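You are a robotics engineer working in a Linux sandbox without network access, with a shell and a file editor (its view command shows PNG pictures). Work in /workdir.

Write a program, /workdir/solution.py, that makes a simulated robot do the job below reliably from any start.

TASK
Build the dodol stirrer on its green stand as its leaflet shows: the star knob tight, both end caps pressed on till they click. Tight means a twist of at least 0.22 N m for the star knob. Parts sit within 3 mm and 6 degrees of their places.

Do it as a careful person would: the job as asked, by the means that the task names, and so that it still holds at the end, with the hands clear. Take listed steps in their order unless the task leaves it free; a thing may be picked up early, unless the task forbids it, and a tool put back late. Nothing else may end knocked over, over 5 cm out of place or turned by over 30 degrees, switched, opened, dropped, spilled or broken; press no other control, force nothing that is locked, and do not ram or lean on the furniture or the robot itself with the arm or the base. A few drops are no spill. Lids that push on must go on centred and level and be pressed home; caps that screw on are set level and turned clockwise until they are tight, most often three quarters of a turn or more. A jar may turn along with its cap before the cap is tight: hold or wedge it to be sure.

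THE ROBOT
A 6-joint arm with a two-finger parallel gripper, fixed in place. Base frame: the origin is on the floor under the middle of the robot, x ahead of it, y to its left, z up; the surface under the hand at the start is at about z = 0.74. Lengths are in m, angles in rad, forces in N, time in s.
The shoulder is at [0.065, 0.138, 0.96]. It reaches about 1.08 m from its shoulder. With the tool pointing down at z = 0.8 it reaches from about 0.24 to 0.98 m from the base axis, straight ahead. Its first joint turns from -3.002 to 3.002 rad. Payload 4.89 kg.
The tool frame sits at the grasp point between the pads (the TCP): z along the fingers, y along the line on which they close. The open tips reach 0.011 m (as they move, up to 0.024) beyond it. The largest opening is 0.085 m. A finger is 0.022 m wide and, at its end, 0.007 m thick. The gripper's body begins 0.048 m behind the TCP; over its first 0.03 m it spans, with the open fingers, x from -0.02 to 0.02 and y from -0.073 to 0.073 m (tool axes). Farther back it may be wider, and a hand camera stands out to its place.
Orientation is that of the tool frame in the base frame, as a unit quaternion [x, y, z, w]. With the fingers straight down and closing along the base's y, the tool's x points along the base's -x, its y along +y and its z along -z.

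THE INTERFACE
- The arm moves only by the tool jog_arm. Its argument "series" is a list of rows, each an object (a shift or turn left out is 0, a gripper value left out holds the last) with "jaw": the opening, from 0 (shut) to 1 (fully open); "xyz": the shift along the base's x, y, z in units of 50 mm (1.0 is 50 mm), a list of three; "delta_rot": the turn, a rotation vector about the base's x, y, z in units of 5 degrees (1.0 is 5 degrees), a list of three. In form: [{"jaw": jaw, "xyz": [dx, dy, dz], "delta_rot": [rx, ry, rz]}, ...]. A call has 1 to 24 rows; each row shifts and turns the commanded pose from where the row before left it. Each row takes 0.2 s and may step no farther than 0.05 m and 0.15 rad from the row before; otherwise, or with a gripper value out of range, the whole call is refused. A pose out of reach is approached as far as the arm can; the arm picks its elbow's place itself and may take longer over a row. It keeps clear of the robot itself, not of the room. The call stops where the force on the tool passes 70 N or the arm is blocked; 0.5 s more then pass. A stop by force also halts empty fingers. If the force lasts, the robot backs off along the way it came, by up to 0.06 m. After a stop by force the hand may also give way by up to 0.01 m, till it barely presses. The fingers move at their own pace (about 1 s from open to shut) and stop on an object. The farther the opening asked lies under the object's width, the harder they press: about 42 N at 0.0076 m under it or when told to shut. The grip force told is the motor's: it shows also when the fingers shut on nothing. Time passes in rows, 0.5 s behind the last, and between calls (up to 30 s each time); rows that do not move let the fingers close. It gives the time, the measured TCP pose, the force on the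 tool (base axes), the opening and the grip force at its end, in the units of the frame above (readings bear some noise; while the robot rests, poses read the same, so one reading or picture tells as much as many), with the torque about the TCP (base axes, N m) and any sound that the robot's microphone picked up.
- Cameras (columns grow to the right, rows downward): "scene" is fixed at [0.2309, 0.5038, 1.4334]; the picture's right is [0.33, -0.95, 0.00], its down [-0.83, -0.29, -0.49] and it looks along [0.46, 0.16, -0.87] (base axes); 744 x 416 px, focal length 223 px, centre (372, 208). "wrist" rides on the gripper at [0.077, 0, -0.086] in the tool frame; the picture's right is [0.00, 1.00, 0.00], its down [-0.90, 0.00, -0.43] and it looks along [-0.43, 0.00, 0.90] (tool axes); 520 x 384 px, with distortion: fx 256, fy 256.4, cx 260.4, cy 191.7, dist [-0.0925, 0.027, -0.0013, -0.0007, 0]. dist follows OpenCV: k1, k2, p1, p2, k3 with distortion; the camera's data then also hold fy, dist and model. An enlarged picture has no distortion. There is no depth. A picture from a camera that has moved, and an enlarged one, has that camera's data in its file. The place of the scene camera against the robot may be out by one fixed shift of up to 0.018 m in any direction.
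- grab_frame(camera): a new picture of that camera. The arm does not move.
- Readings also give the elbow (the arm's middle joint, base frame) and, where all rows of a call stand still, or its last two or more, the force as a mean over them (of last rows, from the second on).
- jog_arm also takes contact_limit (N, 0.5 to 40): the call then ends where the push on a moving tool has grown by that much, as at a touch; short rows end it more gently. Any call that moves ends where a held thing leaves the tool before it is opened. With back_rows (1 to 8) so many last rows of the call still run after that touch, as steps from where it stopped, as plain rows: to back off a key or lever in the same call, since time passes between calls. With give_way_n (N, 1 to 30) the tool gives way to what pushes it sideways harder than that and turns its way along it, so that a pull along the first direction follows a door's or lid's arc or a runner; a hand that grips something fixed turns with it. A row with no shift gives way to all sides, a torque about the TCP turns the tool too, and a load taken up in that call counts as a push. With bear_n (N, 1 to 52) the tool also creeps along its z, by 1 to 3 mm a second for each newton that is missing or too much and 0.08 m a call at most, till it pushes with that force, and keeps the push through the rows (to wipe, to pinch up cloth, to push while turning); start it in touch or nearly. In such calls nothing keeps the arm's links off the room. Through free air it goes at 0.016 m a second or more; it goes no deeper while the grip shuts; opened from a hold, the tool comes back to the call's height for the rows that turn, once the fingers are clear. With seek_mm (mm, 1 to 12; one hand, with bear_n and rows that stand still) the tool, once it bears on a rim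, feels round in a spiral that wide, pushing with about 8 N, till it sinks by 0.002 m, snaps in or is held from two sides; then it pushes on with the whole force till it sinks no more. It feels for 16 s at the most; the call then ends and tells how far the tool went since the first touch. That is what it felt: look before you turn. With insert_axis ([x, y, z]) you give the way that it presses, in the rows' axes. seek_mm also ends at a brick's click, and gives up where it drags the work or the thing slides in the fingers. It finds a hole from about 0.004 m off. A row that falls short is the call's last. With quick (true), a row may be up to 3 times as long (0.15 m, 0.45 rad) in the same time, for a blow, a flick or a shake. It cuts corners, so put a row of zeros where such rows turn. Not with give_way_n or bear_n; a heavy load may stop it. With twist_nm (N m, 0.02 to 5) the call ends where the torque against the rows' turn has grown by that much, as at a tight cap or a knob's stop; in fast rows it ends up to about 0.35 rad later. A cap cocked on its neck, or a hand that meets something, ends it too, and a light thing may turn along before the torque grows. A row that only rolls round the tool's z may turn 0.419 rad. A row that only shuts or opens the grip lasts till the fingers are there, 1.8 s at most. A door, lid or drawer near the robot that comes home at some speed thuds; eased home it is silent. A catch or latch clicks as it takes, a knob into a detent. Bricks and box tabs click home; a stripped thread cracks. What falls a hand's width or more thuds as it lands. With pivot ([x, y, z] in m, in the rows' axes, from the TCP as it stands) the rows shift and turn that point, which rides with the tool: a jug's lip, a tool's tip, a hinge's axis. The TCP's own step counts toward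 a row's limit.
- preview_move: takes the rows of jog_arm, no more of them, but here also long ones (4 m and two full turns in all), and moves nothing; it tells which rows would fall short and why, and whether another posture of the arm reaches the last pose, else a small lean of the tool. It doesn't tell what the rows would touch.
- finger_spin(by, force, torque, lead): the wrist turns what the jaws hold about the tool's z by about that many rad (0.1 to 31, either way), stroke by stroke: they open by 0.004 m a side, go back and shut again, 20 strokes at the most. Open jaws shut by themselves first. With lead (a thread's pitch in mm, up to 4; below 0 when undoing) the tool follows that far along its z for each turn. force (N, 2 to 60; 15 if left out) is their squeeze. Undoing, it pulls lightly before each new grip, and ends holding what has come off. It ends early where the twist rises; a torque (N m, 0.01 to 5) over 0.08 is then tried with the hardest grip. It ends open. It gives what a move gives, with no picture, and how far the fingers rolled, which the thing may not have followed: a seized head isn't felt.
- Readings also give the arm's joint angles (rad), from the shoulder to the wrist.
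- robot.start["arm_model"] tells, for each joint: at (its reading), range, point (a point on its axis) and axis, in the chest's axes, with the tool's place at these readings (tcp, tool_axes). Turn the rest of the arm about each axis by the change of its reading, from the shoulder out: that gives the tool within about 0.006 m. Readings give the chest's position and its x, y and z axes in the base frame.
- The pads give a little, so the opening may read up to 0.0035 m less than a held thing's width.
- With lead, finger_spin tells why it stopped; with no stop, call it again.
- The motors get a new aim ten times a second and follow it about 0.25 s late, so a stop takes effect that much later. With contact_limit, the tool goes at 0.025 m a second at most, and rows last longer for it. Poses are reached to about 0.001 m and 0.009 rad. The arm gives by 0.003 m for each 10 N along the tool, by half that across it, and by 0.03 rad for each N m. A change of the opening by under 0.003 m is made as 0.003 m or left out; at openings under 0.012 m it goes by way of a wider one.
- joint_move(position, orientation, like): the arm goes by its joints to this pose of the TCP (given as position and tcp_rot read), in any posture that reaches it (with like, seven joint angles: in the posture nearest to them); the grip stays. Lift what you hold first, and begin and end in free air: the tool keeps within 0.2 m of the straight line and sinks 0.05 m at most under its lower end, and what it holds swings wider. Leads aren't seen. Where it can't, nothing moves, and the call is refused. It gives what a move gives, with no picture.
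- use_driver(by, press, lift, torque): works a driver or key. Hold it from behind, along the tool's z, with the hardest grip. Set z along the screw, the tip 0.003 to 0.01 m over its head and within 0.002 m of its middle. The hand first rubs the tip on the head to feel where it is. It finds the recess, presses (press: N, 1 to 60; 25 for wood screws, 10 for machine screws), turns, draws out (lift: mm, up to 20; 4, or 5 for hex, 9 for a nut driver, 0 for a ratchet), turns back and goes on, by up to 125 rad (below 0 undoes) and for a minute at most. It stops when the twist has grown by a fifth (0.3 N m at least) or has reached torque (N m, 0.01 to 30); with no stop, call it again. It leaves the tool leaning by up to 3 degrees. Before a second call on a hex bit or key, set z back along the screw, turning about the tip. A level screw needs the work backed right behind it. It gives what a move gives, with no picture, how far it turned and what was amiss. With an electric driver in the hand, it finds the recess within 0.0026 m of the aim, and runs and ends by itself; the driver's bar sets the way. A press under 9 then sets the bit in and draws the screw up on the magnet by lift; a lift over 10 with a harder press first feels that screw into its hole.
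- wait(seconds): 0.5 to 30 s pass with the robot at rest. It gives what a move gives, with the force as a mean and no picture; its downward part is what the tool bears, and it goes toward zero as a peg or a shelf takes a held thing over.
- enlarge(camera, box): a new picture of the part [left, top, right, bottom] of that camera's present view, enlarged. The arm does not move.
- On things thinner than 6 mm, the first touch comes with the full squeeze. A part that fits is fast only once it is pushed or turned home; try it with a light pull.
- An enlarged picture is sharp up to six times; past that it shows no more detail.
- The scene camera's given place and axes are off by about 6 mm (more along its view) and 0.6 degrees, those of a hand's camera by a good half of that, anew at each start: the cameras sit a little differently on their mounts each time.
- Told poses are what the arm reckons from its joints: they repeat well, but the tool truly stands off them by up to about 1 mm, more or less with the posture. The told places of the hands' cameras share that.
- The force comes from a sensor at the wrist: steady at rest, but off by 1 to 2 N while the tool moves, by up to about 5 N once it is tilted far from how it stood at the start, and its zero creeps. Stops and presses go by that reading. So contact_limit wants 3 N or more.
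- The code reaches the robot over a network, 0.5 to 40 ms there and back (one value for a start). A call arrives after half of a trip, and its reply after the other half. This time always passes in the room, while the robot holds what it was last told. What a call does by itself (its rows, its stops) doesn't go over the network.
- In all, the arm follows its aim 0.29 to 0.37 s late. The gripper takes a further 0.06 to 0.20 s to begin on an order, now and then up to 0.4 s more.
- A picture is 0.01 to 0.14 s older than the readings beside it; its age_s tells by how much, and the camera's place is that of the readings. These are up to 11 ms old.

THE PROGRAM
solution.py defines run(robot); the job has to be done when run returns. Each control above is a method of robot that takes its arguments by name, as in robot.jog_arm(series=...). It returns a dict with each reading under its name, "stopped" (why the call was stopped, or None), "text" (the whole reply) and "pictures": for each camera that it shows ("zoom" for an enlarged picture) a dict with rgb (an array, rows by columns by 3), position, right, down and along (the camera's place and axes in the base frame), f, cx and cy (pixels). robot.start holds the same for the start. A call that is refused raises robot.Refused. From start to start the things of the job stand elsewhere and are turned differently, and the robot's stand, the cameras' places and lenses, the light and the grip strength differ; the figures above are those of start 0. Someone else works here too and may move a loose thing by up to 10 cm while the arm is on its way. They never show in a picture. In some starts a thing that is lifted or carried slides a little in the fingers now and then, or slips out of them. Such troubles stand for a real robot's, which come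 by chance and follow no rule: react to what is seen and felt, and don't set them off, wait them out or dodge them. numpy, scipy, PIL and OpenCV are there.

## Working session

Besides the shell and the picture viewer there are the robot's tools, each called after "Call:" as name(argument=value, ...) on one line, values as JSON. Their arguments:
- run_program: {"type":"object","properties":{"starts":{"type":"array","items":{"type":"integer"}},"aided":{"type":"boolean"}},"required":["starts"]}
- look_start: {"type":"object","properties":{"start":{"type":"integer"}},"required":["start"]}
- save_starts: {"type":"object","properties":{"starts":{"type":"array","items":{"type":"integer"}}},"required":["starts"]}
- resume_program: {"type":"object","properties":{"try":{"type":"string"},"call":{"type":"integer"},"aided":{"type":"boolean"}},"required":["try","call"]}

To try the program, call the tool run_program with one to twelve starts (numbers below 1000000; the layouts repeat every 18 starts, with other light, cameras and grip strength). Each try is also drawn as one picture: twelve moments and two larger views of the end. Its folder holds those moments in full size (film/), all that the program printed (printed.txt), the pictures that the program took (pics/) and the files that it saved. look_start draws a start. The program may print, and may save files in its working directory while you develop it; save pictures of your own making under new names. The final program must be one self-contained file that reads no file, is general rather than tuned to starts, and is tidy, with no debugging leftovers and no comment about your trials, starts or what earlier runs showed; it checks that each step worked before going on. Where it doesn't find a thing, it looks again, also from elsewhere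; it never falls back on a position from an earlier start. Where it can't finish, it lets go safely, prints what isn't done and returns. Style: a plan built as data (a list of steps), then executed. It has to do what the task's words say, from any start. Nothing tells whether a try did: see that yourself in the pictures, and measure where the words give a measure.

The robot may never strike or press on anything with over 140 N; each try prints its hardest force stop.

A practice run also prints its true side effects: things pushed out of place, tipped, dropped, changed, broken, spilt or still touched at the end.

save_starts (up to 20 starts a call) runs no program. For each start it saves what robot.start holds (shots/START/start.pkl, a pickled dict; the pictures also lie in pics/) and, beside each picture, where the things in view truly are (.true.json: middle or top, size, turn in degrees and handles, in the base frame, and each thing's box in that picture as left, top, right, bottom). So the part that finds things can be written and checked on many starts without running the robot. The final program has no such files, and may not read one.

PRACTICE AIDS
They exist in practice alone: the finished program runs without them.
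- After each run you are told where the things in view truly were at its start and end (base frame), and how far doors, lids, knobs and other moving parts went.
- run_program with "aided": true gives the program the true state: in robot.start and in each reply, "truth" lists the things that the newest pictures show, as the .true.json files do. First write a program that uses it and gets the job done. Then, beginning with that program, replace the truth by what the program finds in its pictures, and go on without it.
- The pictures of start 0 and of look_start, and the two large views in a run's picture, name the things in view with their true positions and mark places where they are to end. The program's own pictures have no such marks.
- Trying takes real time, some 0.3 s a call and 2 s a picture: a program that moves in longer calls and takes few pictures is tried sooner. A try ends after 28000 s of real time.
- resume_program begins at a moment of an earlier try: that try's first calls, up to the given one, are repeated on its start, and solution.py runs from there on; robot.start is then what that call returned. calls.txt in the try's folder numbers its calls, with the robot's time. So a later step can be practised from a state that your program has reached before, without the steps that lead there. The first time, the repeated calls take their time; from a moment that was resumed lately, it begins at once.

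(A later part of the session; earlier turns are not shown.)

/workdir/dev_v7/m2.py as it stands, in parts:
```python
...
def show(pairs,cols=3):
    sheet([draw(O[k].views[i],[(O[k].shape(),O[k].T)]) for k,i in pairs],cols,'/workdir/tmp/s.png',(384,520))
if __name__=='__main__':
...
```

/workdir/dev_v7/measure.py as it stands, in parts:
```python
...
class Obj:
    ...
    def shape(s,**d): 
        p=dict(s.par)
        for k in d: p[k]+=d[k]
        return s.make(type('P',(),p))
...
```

```bash
cd /workdir; sed -n 330,760p dev/p9_work.py
```

```text
        if not self.lookout.space([self.held]).admits_arm(tool):
            raise Trouble('no room for the arm')
        return self.driver.straight(tool, step, **options)

    def line_up(self, goal, place, parent):
        """Brings the held thing just over its goal, looking at it and at what it goes on along the way."""
        for rise in (0.02, 0.004):
            mouth = apply(goal(), self.held.kind.shape.corners * [1, 1, 0]) + place.entry * EZ
            view = self.check_hold([*mouth, *(mouth - 0.02 * EZ)] if parent else ())
            if parent:
                self.locate(parent, view, place.step and place.step.follows)
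            over = moved(goal(), (max(place.entry, place.drop) + rise) * EZ)
            if rise > 0.01:
                self.carry(over, 10 * MM)
                self.free_force = self.driver.feel()
            else:
                self.carry(over, 10 * MM, contact_limit=10)

    def locate(self, thing, view, turning=False):
        """Fits the place and heading of a thing that stands at a known height, and may be free to turn, to a picture."""
        others, bolted = self.room.faces_round(thing), thing.kind in (STAND, ARM)
        if len(outline(thing.kind.shape, thing.T, view, others)[0]) < (10 if bolted else 35):
            return
        T, support = refine(thing.kind, thing.T, [view], [1.5, 1, 0.6, 0.45], BOLTED if bolted else ON_SEAT, others)
        if turning and not bolted:
            guesses = [thing.T @ spin(turn * DEG) for turn in (0, 3, -3, 6, -6, 10, -10, 14, -14)]
            spun, better = best_fit(thing.kind, guesses, [view], [2, 1.2, 0.7, 0.45], ON_SEAT, others)
            T, support = (spun, better) if better > support + 0.08 else (T, support)
        note('parent', thing.kind.name, support, motion(thing.T, thing.T, T), view=view, show=[(thing.kind, T)] + ([(self.held.kind, self.held.T)] if self.held else []), truth=(thing.kind, T))  # LOG
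        if support > 0.4:
            thing.T = T

    def height_over(self, T):
        return (self.driver.tool @ self.grip)[2, 3] - T[2, 3]

    def lower(self, T, drop):
        """Lowers the held thing till it stands on something; gives its height over a pose."""
        self.carry(moved(T, (drop - 1.5 * MM) * EZ), 3 * MM, contact_limit=7)
        note('lower', bool(self.driver.reply['stopped']), ((self.driver.tool @ self.grip)[:3, 3] - T[:3, 3]) / MM, reading=True)  # LOG
        return self.height_over(T)

    def seek(self, T):
        """Feels for the opening that the held thing has missed."""
        self.driver.follow([self.driver.tool] * 2, bear_n=12, seek_mm=3, insert_axis=[0, 0, -1])
        note('seek', self.driver.reply['stopped'], ((self.driver.tool @ self.grip)[:3, 3] - T[:3, 3]) / MM, reading=True)  # LOG
        return self.height_over(T)

    def work_in(self, T, drop, height):
        """Bears on the held thing, twisting and rocking it a little, till it is down."""
        driver, kind = self.driver, self.held.kind
        phases = np.linspace(0, 2 * np.pi, 21)[1:]
        for push, twist, rock in ((6, 3, 0), (8, 8, 0.6), (8, 4, 1.2), (18, 8, 0.6)):
            if height < drop + 1.8 * MM:
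                break
            twist = min(twist, 1.5) if kind in (PAN, PADDLE, ARM) else twist
            pivot = apply(driver.tool @ self.grip, (STUD_X * MM if kind is ARM else 0, 0, 0))
            sways = np.c_[rock * np.sin(2 * phases), rock * np.sin(3 * phases), twist * np.sin(phases)] * DEG
            driver.bear([turned(driver.tool, sway, pivot) for sway in sways], push)
            height = self.height_over(T)
            note('work', push, driver.reply['stopped'], ((driver.tool @ self.grip)[:3, 3] - T[:3, 3]) / MM, reading=True)  # LOG
            driver.relax(self.free_force)
        return height

    def turn_about(self, point, angle):
        """Tool poses for a turn about an upright axis."""
        count = int(abs(angle) / self.driver.TURN) + 1
        return [turned(self.driver.tool, angle * k / count * EZ, point) for k in range(1, count + 1)]

    def turn_home(self, step):
        """Turns a seated wheel, and with it the drive, to stand as in the leaflet."""
        seat = self.seat(step)
        error = wrap(heading(seat) - heading(self.room.frame) - step.heading * DEG)
        note('home', error / DEG)  # LOG
        if abs(error) > DEG:
            self.driver.relax(self.free_force)
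            self.driver.follow(self.turn_about(seat[:3, 3], -error), twist_nm=0.4)
            for thing in self.room.all(SHAFT) + self.room.all(PADDLE) if step.kind is LARGE else ():
                thing.T = turned(thing.T, -error * EZ, seat[:3, 3])

    def start_thread(self, T):
        """Gives the held knob its first turn without letting go, and tries it with a light pull."""
        driver = self.driver
        low, high = driver.arm.limits[5] + [0.3, -0.3]
        for push in (6, 10, 14):
            driver.bear([driver.tool] * 3 + self.turn_about(T[:3, 3], driver.joints[5] - high), push)
            note('forth', self.height_over(T) / MM, driver.reply['stopped'], driver.joints[5], reading=True)  # LOG
            driver.relax(self.free_force)
            pull = (self.free_force - driver.feel(3.5 * MM * EZ))[2]
            note('pull', pull, self.height_over(T) / MM)  # LOG
            if pull > 3:
                return
            driver.follow(self.turn_about(T[:3, 3], driver.joints[5] - low), twist_nm=0.15)
        raise Trouble('the star knob does not take the thread')

    def verify(self, step, thing):
        """Looks whether a part that was let go sits in its place; only then does it count as fitted. Gives how high it sits."""
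        kind, expected, others = thing.kind, thing.T, self.room.faces_round(thing)
        if kind is PAN or np.linalg.norm((self.driver.tool - expected)[:2, 3]) > 0.02 and self.lookout.in_sight(thing) < 0.2:
            self.lookout.view_of(thing)
        view = self.lookout.glance(apply(expected, kind.shape.corners))
        likely = self.lookout.by_handles(expected, view, others) if kind is PAN else expected

        def fit(rises, turns):
            turns = (0,) if kind is PAN or not kind.fold else turns
            guesses = [moved(likely @ spin(turn * DEG), rise * MM * EZ) for rise in rises for turn in turns]
            return best_fit(kind, guesses, [view], [2.5, 1.5, 0.9, 0.55], SEATED, others)

        T, support = fit((0, 4, 9), range(0, 60, 10) if kind is KNOB else (0, 4, -4, 8, -8, 13, -13))
        if support < 0.55:
            period = 360 / (kind.fold or 1)
            further = fit((0,), wrap(np.arange(0, period, 5), period)), fit(np.arange(12, step.entry + 5, 4), (0, 8, -8))
            T, support = max((T, support + 0.04), *further, key=lambda entry: entry[1])
        high, turn = T[2, 3] - expected[2, 3], wrap(heading(T) - heading(expected))
        note('verify', kind.name, support, motion(expected, expected, T), view=view, show=[(kind, T)], truth=(kind, T))  # LOG
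        askew = kind in (PAN, SHAFT) and abs(turn) > 3 * DEG
        thing.sure = support > 0.38
        thing.fitted = thing.sure and (kind is KNOB or not (high > 2.7 * MM or tilt(T) > 4 * DEG or askew))
        step.thing = thing if thing.fitted else None
        if not thing.sure:
            raise Trouble(f'the {kind.name} is not to be seen in its place')
        if thing.fitted:
            thing.T = expected @ spin(turn if kind.fold else 0)
            self.locate(thing, view)
        else:
            thing.T, thing.views = T, [view]
            self.lookout.tell_arms_apart(thing)
        return high

    # ---- making fast

    def upright_hand(self, point, opening, space):
        """The best pose with the fingers straight down and their tips at a point."""
        poses = [pose(tool_facing(azimuth, 0), point + tip_reach(opening) * EZ) for azimuth in np.arange(0, 360, 15) * DEG]
        costs = [strain(space, T, opening) + 0.1 * angle_between(T, self.driver.tool) for T in poses]
        return poses[int(np.argmin(costs))]

    def tighten(self, step):
        """Screws the knob down till the twist is reached, and looks whether it is down."""
        driver, knob, width = self.driver, step.thing, 39 * MM
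        space = self.lookout.space([knob])
        tool = self.upright_hand(apply(knob.T, 9 * MM * EZ), width, space)
        self.go_over(tool, 0.05, width + 2 * JAW_CLEARANCE)
        if driver.straight(tool, 8 * MM, contact_limit=10):
            raise Trouble('the fingers met something at the star knob')
        for _ in range(6):
            stopped = driver.call('finger_spin', by=25, force=25, torque=KNOB_TORQUE, lead=KNOB_PITCH)
            note('spin', (driver.tool[2, 3] - tool[2, 3]) / MM, stopped, reading=True)  # LOG
            if stopped:
                break
        self.let_go(width + JAW_CLEARANCE, space)
        knob.T = self.seat(step)
        if self.verify(step, knob) > 2.7 * MM or 'torque' not in (stopped or ''):
            raise Trouble('the star knob is not tight')

    def click(self, step):
        """Presses a cap home with the shut fingertips, harder and harder till it is heard to snap."""
        driver, cap = self.driver, step.thing
        top = apply(cap.T, cap.kind.shape.corners)[:, 2].max()
        tool = self.upright_hand(np.r_[cap.T[:2, 3], top], 0.0, self.lookout.space([cap, self.parent_of(step)]))
        self.go_over(tool, 0.03, 0.0)
        driver.straight(moved(tool, 6 * MM * EZ), 15 * MM)
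        free = driver.feel()
        driver.straight(moved(tool, -3 * MM * EZ), 3 * MM, contact_limit=5)
        for push in (18, 27, 36, 45, 52):
            if self.snapped():
                break
            driver.bear([driver.tool] * 6, push)
            note('press', push, (driver.tool[:3, 3] - tool[:3, 3]) / MM, driver.sounds[-1:], reading=True)  # LOG
        driver.relax(free)
        self.withdraw()
        if not self.snapped():
            self.verify(step, cap)
            raise Trouble(f'the {cap.kind.name} has not clicked')
        cap.T = self.seat(step)

    def snapped(self):
        """Whether the last thing heard of the cap in hand was that it went on."""
        return [sound for sound in self.driver.sounds if sound != 'thud'][-1:] in (['snap'], ['click'])

    # ---- the steps

    def move(self, thing, step, depth=0):
        """Takes a thing to its seat, changing grip as often as need be; with no step, only out of the way."""
        for hops in range(5):
            try:
                place = self.pick(thing, lambda: self.next_hop(thing, step, 2 + 2 * hops))
            except Blocked:
                self.make_room(thing, step, depth)
                continue
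            self.put(place)
            if step is None or step.thing:
                return
        raise Trouble(f'the {thing.kind.name} does not get to its place')

    def make_room(self, thing, step, depth):
        """Moves away a loose neighbour that keeps the hand from a thing, or else slides the thing into the open."""
        near = [other for other in self.room.things if other.loose and other is not thing]
        near.sort(key=lambda other: np.linalg.norm(other.middle - thing.middle) - other.kind.shape.radius)
        for count in (1, 2, 3) if depth < 2 else ():
            for others in itertools.combinations(near[:4], count):
                if self.next_hop(thing, step, 2, others)[1] is not None:
                    return self.move(others[0], None, depth + 1)
        space = self.lookout.space([thing])
        for plan, slide in ((way_to_pull, self.pull), (way_to_drag, self.drag)):
            if way := plan(thing, space):
                return slide(thing, *way)
        thing.mishaps += 1
        raise Trouble(f'no way to take the {thing.kind.name}')

    def do(self, step):
        """Fits a step's part and makes it fast."""
        if not step.thing:
            for _ in range(12 if step.kind is PAN else 0):
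                things = self.in_the_way()
                if not things:
                    break
                self.move(things[0], None)
            things = [thing for thing in self.room.all(step.kind) if thing.loose]
            if not things:
                raise Trouble(f'the {step.kind.name} is not to be found')
            if step.follows:
                leader = self.step_of(step.follows[0]).thing
                self.locate(leader, self.lookout.glance(apply(leader.T, leader.kind.shape.corners)), turning=True)
            self.driver.sounds.clear()
            self.move(min(things, key=lambda thing: ease(thing, self.lookout.space([thing])) + 3 * tilt(thing.T) + thing.mishaps), step)
        if step.finish:
            getattr(self, step.finish)(step)
        step.done = True

    def persist(self, step, attempts=8):
        """Does a step. After each trouble the hand is emptied and the table looked over."""
        for attempt in range(1, attempts + 1):
            try:
                if not self.lookout.ready:
                    self.lookout.first_look()
                elif attempt > 1:
                    self.lookout.take_stock()
                return self.do(step)
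            except TROUBLES:
                trouble = __import__('sys').exc_info()[1]  # LOG
                note('TROUBLE', step.kind.name, repr(trouble), '' if isinstance(trouble, Trouble) else __import__('traceback').format_exc())  # LOG
                if self.lookout.ready:
                    self.free_hand(step)
                if attempt == attempts:
                    raise

    def inspect(self):
        """Draws the hand back and looks the stirrer over; a part that should show in its place and doesn't is not done."""
        self.lookout.view_of(self.step_of(LARGE).thing)
        view = self.lookout.glance(np.concatenate([apply(step.thing.T, step.kind.shape.corners) for step in self.plan]))
        for step in self.plan:
            others = self.room.faces_round(step.thing)
            if len(outline(step.kind.shape, step.thing.T, view, others)[0]) > 35:
                step.done = refine(step.kind, step.thing.T, [view], [2.5, 1.5, 0.9], SEATED, others)[1] > 0.3
                note('inspect', step.kind.name, refine(step.kind, step.thing.T, [view], [2.5, 1.5, 0.9], SEATED, others)[1])  # LOG
        note('final', 'view', view=view, show=[(step.kind, step.thing.T) for step in self.plan])  # LOG

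    def landings(self, space):
        """Tool poses, turned about the upright from the present one, that bring what is held down on the bare table."""
        shape, tool = self.held.kind.shape, self.driver.tool
        middle = apply(tool @ self.grip, shape.middle)
        fall = apply(tool, np.r_[self.load(), Hand.at(self.width).extremes])[:, 2].min() - TABLE_Z
        planned = self.lookout.space([self.held], self.to_come())
        for around, radius in ((planned, shape.radius + 0.03), (planned, 0.6 * shape.radius), (space, 0.3 * shape.radius)):
            for turn, spot in itertools.product((0, 30, -30, 60, -60, 90, -90, 135, -135, 180), free_spots(around, self.room, radius, 4)):
                T = moved(turned(tool, turn * DEG * EZ, middle), np.r_[(spot - middle)[:2], -fall])
                high, q = moved(T, 2 * MM * EZ), self.driver.arm.joints(T)
                if q is not None and min(space.arm_gap(q), space.hand_gap(high, self.width), space.gap(apply(high, self.load()))) > 4:
                    yield T

    def set_down(self):
        """Lowers whatever is in the fingers onto a free spot of the table, by feel and no further than the arm has room."""
        driver, space = self.driver, self.lookout.space([self.held])
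        self.withdraw()
        for tool in itertools.islice(self.landings(space), 6):
            if driver.travel(self.above(tool, space, 0.06, self.width), space, self.load()):
                break
        descent = driver.line(driver.tool, moved(driver.tool, (TABLE_Z - driver.tool[2, 3]) * EZ), 4 * MM)
        driver.follow(list(itertools.takewhile(space.admits_arm, descent)), contact_limit=6)

    def free_hand(self, step):
        """Gets the hand empty and into free air. A part that was lost near its seat may be on it."""
        driver, thing = self.driver, self.held
        for _ in range(3):
            with contextlib.suppress(*TROUBLES):
                driver.feel()
                if thing and driver.width > 2 * MM:
                    self.set_down()
                break
        with contextlib.suppress(*TROUBLES):
            if thing:
                thing.T, thing.sure, self.held = driver.tool @ self.grip, False, None
                driver.set_jaws(min(max(driver.width, self.width) + JAW_CLEARANCE, FULL_OPENING))
            self.withdraw()
            if thing and thing.kind is step.kind and np.linalg.norm((thing.T - self.seat(step))[:2, 3]) < 0.06:
                thing.T = moved(self.seat(step), step.rests * MM * EZ)
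                self.verify(step, thing)


class Blocked(Trouble):
    """There is no room for the hand at a thing."""


def run(robot):
    plan = leaflet_plan()
    worker = Worker(robot, plan)
    begin(worker)  # LOG
    try:
        for step in plan:
            worker.persist(step)
        worker.inspect()
    except TROUBLES as trouble:
        print(f'Stopped: {trouble}.')
    left = [step.kind.name for step in plan if not step.done]
    print('Not done: ' + ', '.join(left) if left else 'The stirrer is built.')
    finish(worker)  # LOG
```

```bash
cd /workdir; ls runs/026_start241/pics | grep png | tail -32 | tr '\n' ' '; echo; tail -150 runs/026_start241/calls.txt | awk '{printf "%s:%s:%s ", $1, $2, $4}'
```

```text
477_zoom.png 483_zoom.png 485_zoom.png 488_zoom.png 495_zoom.png 496_zoom.png 498_zoom.png 500_zoom.png 505_zoom.png 507_zoom.png 511_zoom.png 519_zoom.png 520_zoom.png 522_zoom.png 524_zoom.png 529_zoom.png 531_zoom.png 534_zoom.png 544_zoom.png 546_zoom.png 548_zoom.png 553_zoom.png 555_zoom.png 558_zoom.png 563_zoom.png 574_zoom.png 576_zoom.png 582_zoom.png 584_zoom.png 587_zoom.png 594_zoom.png 607_zoom.png 
411:756.6:jog_arm 412:756.6:enlarge 413:757.6:jog_arm 414:759.5:jog_arm 415:760.8:jog_arm 416:762.6:jog_arm 417:762.6:enlarge 418:766.7:jog_arm 419:766.7:enlarge 420:768.9:jog_arm 421:770.4:jog_arm 422:770.4:enlarge 423:771.9:jog_arm 424:776.8:jog_arm 425:778.2:jog_arm 426:779.7:jog_arm 427:781.0:jog_arm 428:782.9:jog_arm 429:782.9:enlarge 430:783.0:enlarge 431:786.3:jog_arm 432:786.3:enlarge 433:787.8:jog_arm 434:787.8:enlarge 435:788.8:jog_arm 436:790.7:jog_arm 437:792.2:jog_arm 438:793.9:jog_arm 439:793.9:enlarge 440:797.9:jog_arm 441:797.9:enlarge 442:799.7:jog_arm 443:801.2:jog_arm 444:801.2:enlarge 445:802.9:jog_arm 446:806.1:jog_arm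 447:807.6:jog_arm 448:809.1:jog_arm 449:810.4:jog_arm 450:812.2:jog_arm 451:812.3:enlarge 452:812.5:enlarge 453:817.0:jog_arm 454:817.0:enlarge 455:818.1:jog_arm 456:818.1:enlarge 457:819.1:jog_arm 458:821.8:jog_arm 459:823.0:jog_arm 460:825.0:jog_arm 461:825.0:enlarge 462:828.9:jog_arm 463:828.9:enlarge 464:831.2:jog_arm 465:832.7:jog_arm 466:832.7:enlarge 467:834.2:jog_arm 468:839.7:jog_arm 469:840.6:jog_arm 470:842.1:jog_arm 471:843.6:jog_arm 472:844.6:jog_arm 473:846.5:jog_arm 474:846.5:enlarge 475:846.8:enlarge 476:849.7:jog_arm 477:849.7:enlarge 478:850.9:jog_arm 479:850.9:enlarge 480:851.9:jog_arm 481:853.9:jog_arm 482:855.2:jog_arm 483:857.1:jog_arm 484:857.1:enlarge 485:861.0:jog_arm 486:861.0:enlarge 487:863.3:jog_arm 488:864.7:jog_arm 489:864.7:enlarge 490:866.4:jog_arm 491:869.0:jog_arm 492:871.4:jog_arm 493:872.3:jog_arm 494:873.8:jog_arm 495:875.3:jog_arm 496:877.0:jog_arm 497:878.9:jog_arm 498:878.9:enlarge 499:882.5:jog_arm 500:882.5:enlarge 501:883.7:jog_arm 502:883.7:enlarge 503:884.6:jog_arm 504:886.5:jog_arm 505:887.8:jog_arm 506:889.7:jog_arm 507:889.7:enlarge 508:892.9:jog_arm 509:892.9:enlarge 510:894.2:jog_arm 511:895.7:jog_arm 512:895.7:enlarge 513:897.3:jog_arm 514:899.2:jog_arm 515:900.5:jog_arm 516:902.4:jog_arm 517:902.4:enlarge 518:904.1:jog_arm 519:905.2:jog_arm 520:906.7:jog_arm 521:908.0:jog_arm 522:909.8:jog_arm 523:911.3:jog_arm 524:912.8:jog_arm 525:914.2:jog_arm 526:916.1:jog_arm 527:920.1:jog_arm 528:920.1:enlarge 529:921.5:jog_arm 530:921.5:enlarge 531:922.5:jog_arm 532:924.4:jog_arm 533:925.6:jog_arm 534:927.3:jog_arm 535:927.3:enlarge 536:930.4:jog_arm 537:930.4:enlarge 538:931.8:jog_arm 539:933.2:jog_arm 540:933.2:enlarge 541:934.9:jog_arm 542:936.5:jog_arm 543:938.0:jog_arm 544:939.5:jog_arm 545:940.6:jog_arm 546:942.5:jog_arm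 547:942.5:enlarge 548:944.2:jog_arm 549:945.3:jog_arm 550:946.7:jog_arm 551:948.6:jog_arm 552:950.4:jog_arm 553:952.3:jog_arm 554:954.2:jog_arm 555:955.6:jog_arm 556:957.1:jog_arm 557:958.6:jog_arm 558:960.5:jog_arm 559:964.0:jog_arm 560:964.0:enlarge 
```

```bash
cd /workdir; cat > /tmp/sh.py <<'E'
import sys, glob, cv2, numpy as np
run=sys.argv[1]; n=int(sys.argv[2])
fs=sorted(glob.glob(f'/workdir/runs/{run}/pics/*.png'))[-n:]
ims=[]
for f in fs:
    im=cv2.imread(f); s=min(320/im.shape[1],240/im.shape[0]); im=cv2.resize(im,None,fx=s,fy=s,interpolation=cv2.INTER_AREA)
    c=np.zeros((240,320,3),np.uint8); c[:im.shape[0],:im.shape[1]]=im
    cv2.putText(c,f.split('/')[-1][:3],(4,18),0,0.6,(0,255,255),2); ims.append(c)
while len(ims)%5: ims.append(np.zeros((240,320,3),np.uint8))
cv2.imwrite('/workdir/tmp/s.png',np.vstack([np.hstack(ims[i:i+5]) for i in range(0,len(ims),5)]))
E
python /tmp/sh.py 026_start241 25
```

```text
(no output)
```

View /workdir/tmp/s.png

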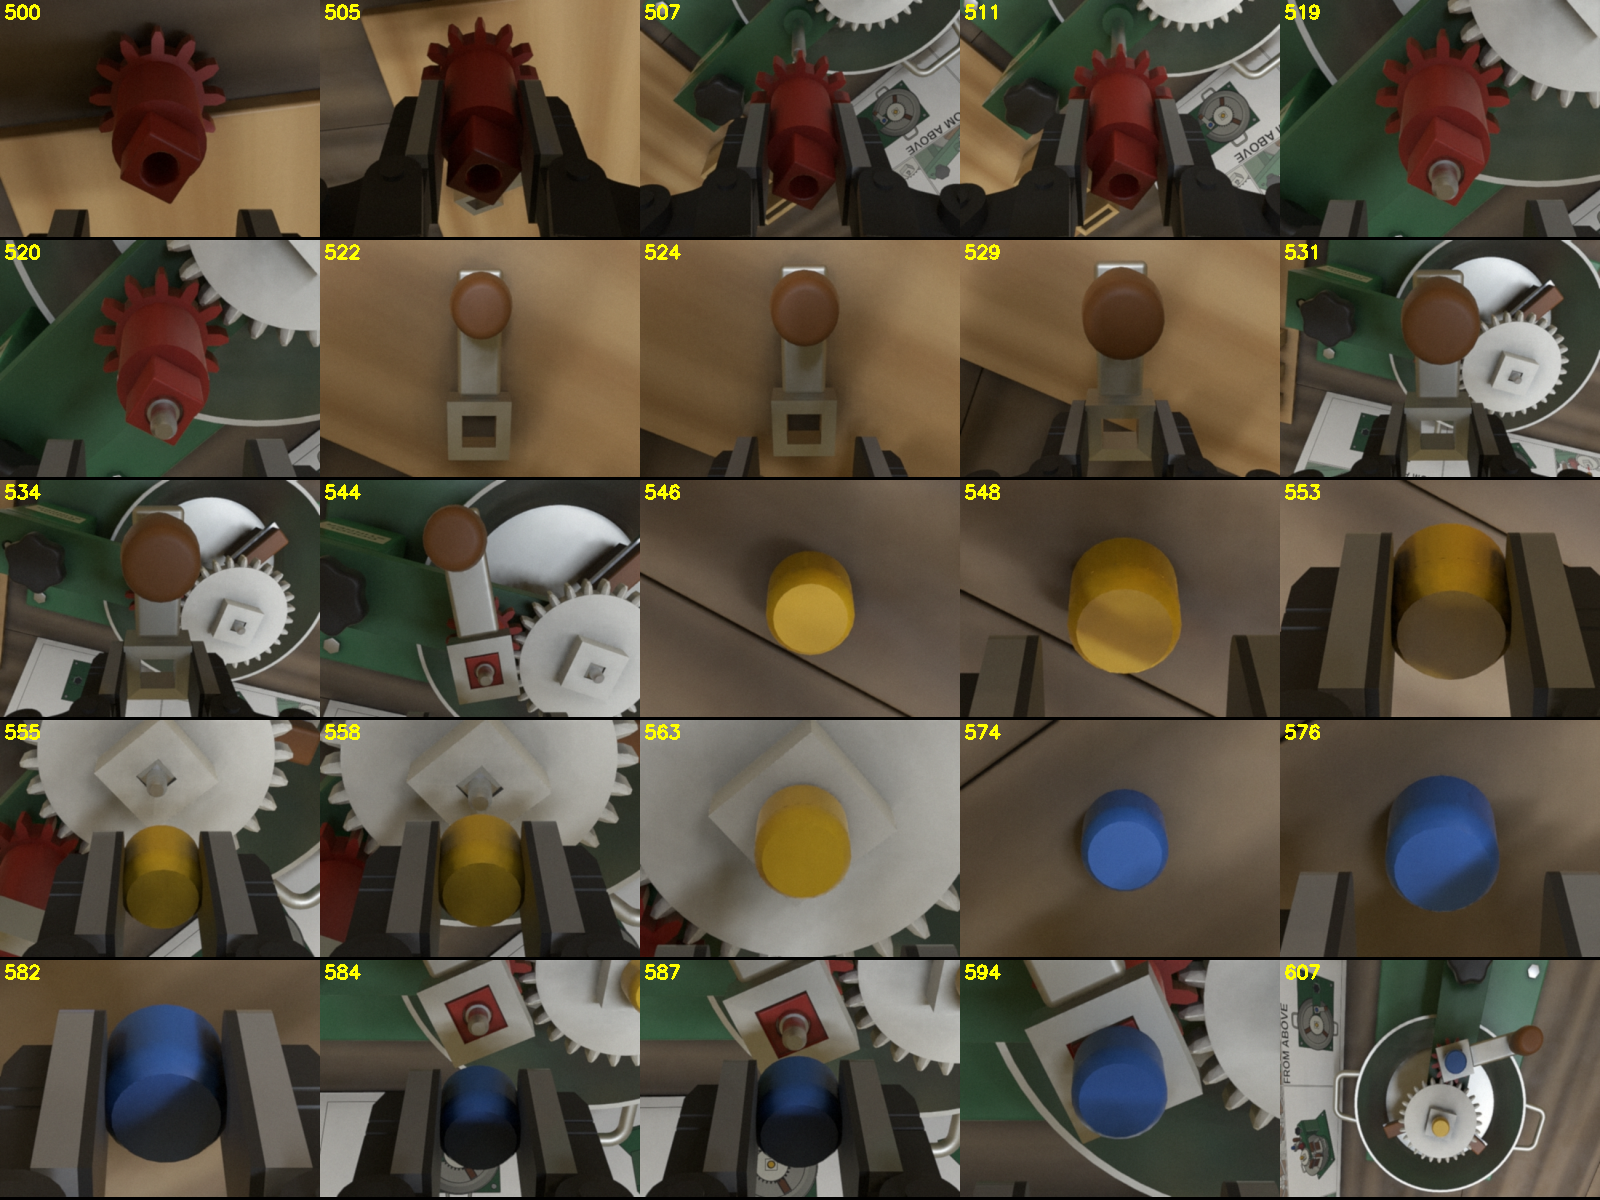

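```bash
cd /workdir; for d in runs/01[6-9]_* runs/02[01]_*; do echo -n "$(basename $d): "; grep -E "verify (large gear|small gear|crank)|home" $d/log.txt | awk '{ $1=""; printf "%s |", $0 }' | sed 's/verify //g' | cut -c1-330; echo; done | head -40
```

```text
016_start45:  home -1.1 | large gear 0.79 (-0.2 -1.3 -0.1 | -0.1 -0.1 -0.3) ERR -1 -1 -0 y-0 t0 #154 | home 0.65 | small gear 0.85 (0.0 0.3 -0.1 | -0.0 0.1 -4.1) ERR 0 0 -0 y-0 t0 #164 | home -3.4 | crank 0.69 (-0.2 -0.6 1.7 | -0.5 1.3 3.4) ERR -1 1 2 y-0 t-4 #172 |

016_start46:  home -0.036 | large gear 0.77 (0.1 0.0 -0.2 | 0.1 -0.1 -0.2) ERR -0 0 -0 y-0 t0 #178 | home 0.59 | small gear 0.86 (-0.2 0.1 -0.0 | -0.1 -0.1 -0.2) ERR -1 1 -0 y0 t0 #188 | home 0.43 | crank 0.68 (0.6 0.8 0.0 | 0.3 -0.1 -0.1) ERR -1 2 1 y0 t-5 #197 |

016_start47:  home -1.5 | large gear 0.79 (0.5 -0.3 0.0 | -0.0 0.2 -0.4) ERR 0 -1 0 y-0 t0 #147 | home 0.86 | small gear 0.82 (0.2 -0.2 -0.9 | -0.0 -0.2 -0.4) ERR -0 -0 -1 y-0 t0 #157 | home 1.1 | crank 0.59 (0.4 -0.3 0.4 | 0.8 -0.3 -0.8) ERR -1 0 2 y0 t-4 #167 |

016_start49:  home -0.67 | large gear 0.79 (0.3 -0.1 0.3 | -0.1 0.1 -0.1) ERR 1 -1 0 y0 t0 #145 | home 1.7 | small gear 0.87 (0.2 -0.2 -0.8 | -0.1 -0.0 -1.8) ERR 1 1 -1 y-0 t0 #155 | home -0.025 | crank 0.67 (-0.2 0.1 1.2 | 0.0 0.8 -0.3) ERR 1 1 2 y1 t-3 #163 |

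016_start59:  home 1.4 | large gear 0.74 (0.6 0.1 0.5 | 0.1 0.0 0.7) ERR 0 -1 0 y-0 t0 #134 | home -1.7 | small gear 0.85 (0.3 0.1 0.3 | -0.1 0.0 1.6) ERR 0 -1 0 y-0 t0 #144 | home -0.016 | crank 0.68 (0.5 0.4 0.6 | 0.2 0.1 -0.1) ERR -1 0 2 y-0 t-5 #152 |

016_start61:  home 0.73 | large gear 0.75 (0.1 -0.0 0.0 | -0.1 -0.0 -0.3) ERR -1 -0 0 y0 t0 #153 | home -1.2 | small gear 0.8 (-0.0 0.1 0.1 | -0.1 0.0 1.0) ERR -1 -1 0 y-0 t0 #163 | home -0.16 | crank 0.66 (0.5 -0.2 0.6 | -0.2 0.3 0.3) ERR -1 0 1 y0 t-5 #171 |

017_start109: 
017_start110:  home -0.32 | large gear 0.78 (0.1 0.1 -0.3 | -0.0 0.1 -0.2) #157 | home 1.1 | small gear 0.85 (0.1 0.1 0.3 | -0.3 0.1 -1.5) #167 | home -0.16 | crank 0.65 (0.4 -0.1 -0.2 | -0.1 0.0 -0.3) #175 |

017_start112:  home -0.66 | large gear 0.81 (-0.1 -0.0 -0.6 | -0.1 0.0 -0.1) #117 | home 1.7 | small gear 0.86 (-0.4 -0.1 -0.9 | -0.2 -0.0 -1.6) #127 | home -0.47 | crank 0.8 (0.6 0.4 0.7 | 0.1 0.1 -0.1) #136 |

017_start114:  home -0.15 | large gear 0.74 (0.2 0.9 0.2 | -0.4 0.1 -0.0) #192 | home 0.78 | small gear 0.86 (0.3 -0.2 0.6 | -0.0 -0.1 -0.0) #202 | home 0.73 | crank 0.66 (0.6 -0.5 0.0 | -0.3 0.1 0.3) #210 |

017_start123: 
017_start124:  home -0.15 | large gear 0.82 (0.4 0.1 0.0 | -0.1 0.0 0.1) #171 | home 0.35 | small gear 0.79 (0.1 -0.0 -0.8 | -0.3 0.1 0.3) #181 | home 0.19 | crank 0.65 (0.3 0.1 0.7 | 0.3 1.2 0.3) #191 |

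018_start111:  home -2.4 | large gear 0.73 (0.0 -0.1 -0.0 | -0.1 0.1 0.2) #143 | home -0.35 | small gear 0.82 (0.2 -0.1 -0.1 | -0.1 0.1 0.8) #160 | home 0.22 | crank 0.7 (-0.0 0.2 0.8 | 0.0 1.1 0.2) #175 |

018_start116:  home 0.44 | large gear 0.8 (0.1 -0.3 0.3 | -0.2 -0.1 -0.1) #146 | home -0.52 | small gear 0.85 (0.3 -0.1 -0.0 | -0.1 -0.0 0.3) #167 | home -0.28 | crank 0.64 (0.2 0.0 -1.0 | -0.5 0.3 -1.1) #177 |

018_start125:  home -0.95 | large gear 0.82 (0.1 -0.5 0.4 | 0.0 -0.0 0.1) #137 | home 2.1 | small gear 0.8 (0.0 0.3 0.9 | -0.0 -0.0 -2.2) #147 | home -0.034 | crank 0.71 (-0.3 0.1 2.6 | 0.1 1.1 0.2) #157 |

018_start127:  home 0.42 | large gear 0.8 (0.3 -0.1 0.0 | -0.1 -0.0 -0.2) #135 | home -0.63 | small gear 0.87 (0.3 -0.1 0.2 | -0.1 0.0 0.3) #150 | home -0.15 | crank 0.65 (0.3 -0.2 0.6 | 0.1 0.9 0.3) #164 |

018_start141:  home 0.43 | large gear 0.83 (0.4 -0.4 0.0 | -0.1 -0.0 0.3) #147 | home -1.8 | small gear 0.85 (0.1 0.1 0.3 | -0.1 -0.0 1.4) #157 | home -0.36 | crank 0.66 (0.5 -0.2 0.7 | -0.2 -0.1 0.4) #165 |

018_start159: 
019_start177:  home -0.24 | large gear 0.78 (-0.2 0.3 0.2 | 0.0 0.0 -0.1) #141 | home 0.92 | small gear 0.85 (0.2 0.4 0.2 | -0.2 -0.0 -0.3) #151 | home 0.8 | crank 0.67 (0.6 -0.2 0.3 | -0.1 0.4 0.1) #159 |

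019_start180:  home -0.16 | large gear 0.76 (0.4 0.2 -0.0 | -0.1 -0.0 0.3) #147 | home -0.49 | small gear 0.83 (-0.0 0.1 -0.3 | 0.1 0.1 -0.0) #157 | home -0.53 | crank 0.73 (0.2 -0.5 1.9 | -0.1 0.9 -0.1) #165 |

019_start185:  home 0.53 | large gear 0.78 (-0.2 0.1 0.3 | -0.1 0.0 0.3) #137 | home -2.0 | small gear 0.79 (-0.1 0.0 -0.5 | -0.0 0.1 2.0) #152 | home -0.19 | crank 0.66 (0.5 -0.7 0.6 | -0.1 -0.0 -6.9) #160 |

019_start187:  home 0.95 | large gear 0.81 (0.1 -0.1 -0.7 | -0.0 0.0 -0.1) #160 | home -2.0 | small gear 0.83 (-0.2 0.1 -1.0 | -0.1 0.0 1.8) #170 | home -0.25 | crank 0.7 (0.7 -0.5 0.0 | -0.2 0.1 0.2) #178 |
```

```bash
cd /workdir; cat dev/devlog.py; cat dev/build.py; sed -n 1,60p dev/rs.py; cat lg.sh dev/lg.sh 2>/dev/null
```

```text
# development logging, pasted into the development build only
import json as _json, os as _os, pickle as _pickle, time as _time
_S = {'n': 0, 'w': None, 't0': _time.time(), 'trouble': 0}


def _fmt(x):
    if isinstance(x, Thing):
        x = x.T, getattr(x, 'level', None)
        return _fmt(x[0]) + (' level' if x[1] else '')
    if isinstance(x, np.ndarray) and x.shape == (4, 4):
        room = _S['w'].room
        L = inv(room.frame) @ x
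        return '<%.1f %.1f %.1f h%.1f t%.1f>' % (*L[:3, 3] / MM, heading(L) / DEG, tilt(L) / DEG)
    if isinstance(x, (np.ndarray, list, tuple)):
        return '[' + ' '.join(_fmt(v) for v in x) + ']'
    if isinstance(x, (float, np.floating)):
        return '%.2g' % x if 0.01 <= abs(x) < 1 else '%.1f' % x
    return str(x)


def _draw(view, show):
    im = cv2.resize(view.rgb[:, :, ::-1], None, fx=2, fy=2, interpolation=cv2.INTER_CUBIC) if view.width < 800 else view.rgb[:, :, ::-1].copy()
    s = im.shape[1] / view.width
    for k, (kind, T) in enumerate(show):
        for u in view.project(apply(T, outline(kind.shape, T, view, count=300)[1])):
            cv2.circle(im, tuple(((u + 0.5) * s - 0.5).round().astype(int).tolist()), 1, (0, 255, 255) if k % 2 == 0 else (255, 0, 255), -1)
    return im


def _pack(view):
    return dict(jpg=cv2.imencode('.jpg', view.rgb, [1, 97, cv2.IMWRITE_JPEG_SAMPLING_FACTOR, cv2.IMWRITE_JPEG_SAMPLING_FACTOR_444])[1], told=view.told, f=view.f, centre=view.centre,
                hidden=view.hidden.astype(np.float32), cam=[k for k, c in _S['w'].driver.cameras.items() if c is view.source][0], tool=getattr(view, 'tool', None))


def _state():
    w = _S['w']
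    return dict(things=[(t.kind.name, t.T, t.fitted, t.level, t is w.held) for t in w.room.things], side=w.room.side, back=w.room.back, grip=w.grip, reply={k: v for k, v in w.driver.reply.items() if k not in ('pictures', 'truth')}, truth=_S.get('truth'),
                cams={k: (c.mount, c.table) for k, c in w.driver.cameras.items()})


def motion(frame, A, B):
    D = inv(frame) @ B @ inv(A) @ frame
    return '(%.1f %.1f %.1f | %.1f %.1f %.1f)' % (*D[:3, 3] / MM, *rotvec(D) / DEG)


_NAMES = {'pan': 'stirrer pan', 'paddle': 'stirrer paddle'}


def _truth(kind, T):
    entries = [t for t in _S.get('truth') or [] if t['name'] == _NAMES.get(kind.name, kind.name) and 'centre' in t]
    if not entries:
        return ''
    c = apply(T, (kind.shape.corners.min(0) + kind.shape.corners.max(0)) / 2)
    t = min(entries, key=lambda t: np.linalg.norm(c - t['centre']))
    e = _S['w'].room.frame[:3, :3].T @ (c - t['centre']) / MM
    yaw = wrap(np.arctan2(T[1, 0], T[0, 0]) - t['yaw'] * DEG, 2 * np.pi / (1 if kind is SHAFT else kind.fold or 1e9)) / DEG
    return ' ERR %.0f %.0f %.0f y%.0f t%.0f' % (*e, yaw, tilt(T) / DEG - t['tilt'])


class _Spy:
    def __init__(self, robot):
        self._robot, self.start, self.Refused = robot, robot.start, robot.Refused

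    def __getattr__(self, name):
        def call(**kw):
            reply = getattr(self._robot, name)(**kw)
            if reply.get('truth'):
                _S['truth'] = reply['truth']
            extra = {k: v for k, v in reply.items() if k not in _USUAL}
            if name != 'enlarge' and extra:
                _S['extra'] = extra
                if any('sound' in k or 'hear' in k or 'mic' in k for k in extra):
                    with open('log.txt', 'a') as f:
                        f.write('%4d SOUND %s\n' % (reply['time_s'], reply.get('heard')))
            with open('replies.txt', 'a') as f:
                if name != 'enlarge':
                    f.write('%s %s\n   %s\n' % (name, {k: (len(v) if k == 'series' else v) for k, v in kw.items()}, reply['text'].replace('\n', ' | ')))
            return reply
        return call


_USUAL = {'position', 'tcp_rot', 'wrist_force', 'mean force', 'torque', 'grip_width', 'grip_force', 'joint angles', 'stopped', 'text', 'time_s', 'pictures', 'truth', 'elbow', 'chest position', 'chest axes'}


def note(*args, view=None, show=(), truth=None, reading=False):
    w = _S['w']
    tag = ''
    if reading:
        r = w.driver.reply
        args += ('F', list(np.round(r['wrist_force'], 1)), 'M', r['torque'], 'w', r['grip_width'] / MM)
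    if truth is not None:
        args += (_truth(*((truth.kind, truth.T) if isinstance(truth, Thing) else truth)),)
    if view is not None:
        _S['n'] += 1
        tag = ' #%d' % _S['n']
        im = _draw(view, show)
        cv2.putText(im, '%d %s %s' % (_S['n'], args[0], args[1]), (8, 30), 0, 1, (0, 0, 255), 2)
        cv2.imwrite('dbg/%03d.jpg' % _S['n'], im)
        _pickle.dump(dict(_state(), view=_pack(view), show=[(k.name, T) for k, T in show], args=_fmt(list(args))), open('dbg/%03d.pkl' % _S['n'], 'wb'))
    if args[0] == 'TROUBLE' and w.room is not None:
        _S['trouble'] += 1
        _pickle.dump(_state(), open('dbg/trouble%d.pkl' % _S['trouble'], 'wb'))
    with open('log.txt', 'a') as f:
        f.write('%4d %s%s\n' % (w.driver.reply['time_s'], ' '.join(_fmt(a) for a in args).replace('\n', ' | '), tag))


def snapshot(lookout, views):
    _S['n'] += 1
    _pickle.dump(dict(_state(), views=[_pack(v) for v in views]), open('dbg/stock%03d.pkl' % _S['n'], 'wb'))
    m = lookout.driver.cameras['wrist'].mount
    note('stock', _S['n'], 'missing', [k.name for k, _ in lookout.missing()], 'mount', rotvec(m) / DEG, m[:3, 3] / MM, 'walls', lookout.room.side * 1000, lookout.room.back * 1000)


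def begin(worker):
    _os.makedirs('dbg', exist_ok=True)
    _S['w'] = worker
    worker.driver.robot = _Spy(worker.driver.robot)
    _pickle.dump({k: v for k, v in worker.driver.robot.start.items()}, open('dbg/start.pkl', 'wb'))


def finish(worker):
    note('END')
    _pickle.dump(_state(), open('dbg/end.pkl', 'wb'))
    import resource
    print('sim %d s, real %d s, cpu %d s, %d MB, troubles %d' % (worker.driver.reply['time_s'], _time.time() - _S['t0'], _time.process_time(), resource.getrusage(0).ru_maxrss // 1024, _S['trouble']))
"""python build.py [final] : joins the parts into solution.py"""
import sys
final='final' in sys.argv
out=''
for f in 'p1_geometry p2_parts p3_fit p4_search p5_room p5b_find p6_motion p7_grips p8_survey p9_work'.split():
    lines=[l for l in open(f'/workdir/dev/{f}.py').read().split('\n') if not l.endswith('# DEV') and not (final and l.endswith('# LOG'))]
    out+=('\n\n\n' if out else '')+'\n'.join(lines).strip('\n')
if not final: out+='\n\n\n'+open('/workdir/dev/devlog.py').read()
open(sys.argv[-1] if sys.argv[-1].endswith('.py') and len(sys.argv)>1 else '/workdir/solution.py','w').write(out.rstrip('\n')+'\n')
"""restores a worker from a debug pickle (development only)"""
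import pickle,glob,sys,time
from measure import draw
from sheet import sheet
import p8_survey,p9_work
from p9_work import *
for m in (p8_survey,p9_work): m.note=lambda *a,**k:None; m.motion=lambda *a:0; m.snapshot=lambda *a:None
KINDS={k.name:k for k in (STAND,BOARD,LEAFLET,PAN,SHAFT,PADDLE,ARM,KNOB,BUSH,LARGE,SMALL,CRANK,YELLOW,BLUE,SQUARE,CAP_HOLE,HANDLES)}
class R: pass
def unpack(d,w):
    rgb=cv2.imdecode(d['jpg'],1); t=d['told']
    v=View(dict(rgb=rgb,right=t[:3,0],down=t[:3,1],along=t[:3,2],position=t[:3,3],f=d['f'],cx=d['centre'][0]+0.5,cy=d['centre'][1]+0.5),w.driver.cameras[d['cam']])
    v.hidden=d['hidden'].astype(float); v.tool=d['tool']; return v
def restore(run,name):
    run=glob.glob('/workdir/runs/'+run+'*')[0]
    name='%03d'%name if isinstance(name,int) else name
    D=pickle.load(open(f'{run}/dbg/{name}.pkl','rb')); r=R(); r.start=pickle.load(open(f'{run}/dbg/start.pkl','rb'))
    w=Worker(r,leaflet_plan()); w.driver.reply=D['reply']
    for k,(m,t) in D['cams'].items(): w.driver.cameras[k].mount=m; w.driver.cameras[k].table=t
    things=[]
    for n,T,fitted,level,held in D['things']:
        th=Thing(KINDS[n],T); th.fitted,th.level,th.sure=fitted,level,True; things.append(th)
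        if held: w.held=th; w.grip=D['grip']; w.width=w.driver.width
    room=w.lookout.room=Room(things[0],things); room.side,room.back,room.unseen_height=D['side'],D['back'],0
    for s in w.plan:
        c=[t for t in things if t.fitted and t.kind is s.kind and apart(s.kind,t.T,w.seat(s))<0.02 or t.fitted and t.kind is s.kind and s.kind is not PADDLE]
        if c: s.thing=c[0]
    w.D=D; w.view=unpack(D['view'],w) if 'view' in D else None; w.views=[unpack(v,w) for v in D.get('views',[])]
    w.show=[(KINDS[n],T) for n,T in D.get('show',[])]
    return w
def L(w,T):
    T=inv(w.room.frame)@T; return '<%.1f %.1f %.1f h%.1f t%.1f>'%(*T[:3,3]/MM,heading(T)/DEG,tilt(T)/DEG)
#!/bin/bash
# lg.sh RUN FROM TO [pattern] : log lines between two sim times
awk -v a=$2 -v b=$3 '$1>=a && $1<=b' /workdir/runs/$1*/log.txt | grep -E "${4:-.}" | sed -E 's/stopped in row [0-9]*: //; s/; the commanded pose.*got//; s/ M \[[^]]*\]//; s/-0\.0 /0 /g; s/ 0\.0 / 0 /g; s/  +/ /g' | cut -c1-170
```

```bash
cd /workdir; for d in runs/019_start19* runs/02[01]_*; do echo -n "$(basename $d): "; grep -E "verify (crank)" $d/log.txt | awk '{ $1=""; printf "%s |", $0 }' | sed 's/verify //g' | cut -c1-330; echo; done | head -40; grep -n "crank" runs/019_start185/log.txt | tail -12; 
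```

```text
019_start190: 
019_start194:  crank 0.7 (0.2 1.0 0.5 | 0.4 0.8 -0.4) #195 |

020_start203:  crank 0.7 (0.5 0.1 1.0 | 0.2 0.6 0.4) #155 |

020_start207:  crank 0.62 (0.6 -0.1 0.2 | 0.2 -0.1 -0.1) #159 |

020_start208:  crank 0.65 (0.6 0.6 0.6 | 0.3 0.3 -0.3) #176 |

020_start212:  crank 0.74 (0.1 1.0 0.4 | 0.6 0.7 -0.1) #168 |

020_start213:  crank 0.73 (0.2 0.1 0.8 | 0.4 1.2 -0.3) #196 |

020_start216:  crank 0.67 (0.6 -0.2 0.7 | -0.2 0.1 0.1) #167 |

021_start217:  crank 0.61 (0.4 -0.2 0.3 | 0.2 0.6 -0.0) #159 |

021_start218:  crank 0.73 (0.1 -0.0 0.8 | 0.1 0.8 0.1) #175 |

021_start220:  crank 0.78 (0.7 -0.4 0.9 | -0.2 0.2 0.5) #149 |

021_start227:  crank 0.63 (-0.1 -0.3 0.4 | -0.1 0.6 0.0) #161 |

021_start228:  crank 0.63 (1.0 0.3 0.5 | -0.2 -0.1 -0.4) #160 |

021_start229:  crank 0.63 (0.4 -0.4 -0.3 | -0.1 0.7 -0.4) #164 |

13:  26 found crank 0.7 <305.3 -108.0 8.0 h-135.1 t0.0> level
26:  70 confirm crank 0.85 0.85 #7
294: 783 pick crank 1.2 w 26.9 slant 0.0 to <60.5 1.0 174.0 h-75.2 t0.0> True
295: 786 observe crank 0.8 0.82 1.3 #155
297: 787 observe crank 0.8 0.82 0.56 #156
301: 794 hold crank 0.64 (-0.1 0.3 -0.1 | -0.1 0.1 -0.1) or 0.68 (0.2 0.3 -0.8 | -0.1 0.2 -0.2) 26.9  #157
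302: 797 hold crank 0.74 (0.0 0.1 -0.1 | -0.1 0.0 -0.1) or 0.76 (0.3 0.1 -0.6 | -0.1 0.1 -0.1) 26.9  #158
303: 799 hold crank 0.75 (0.1 0.0 -0.1 | -0.0 0.1 -0.1) or 0.78 (0.4 0.1 -0.7 | 0.0 0.1 -0.1) 26.9  #159
306: 810 verify crank 0.66 (0.5 -0.7 0.6 | -0.1 -0.0 -6.9)  #160
307: 810 parent crank 0.6 (0.5 -0.7 0.0 | -0.0 0.0 0.1)  #161
351: 895 inspect crank 0.85
```

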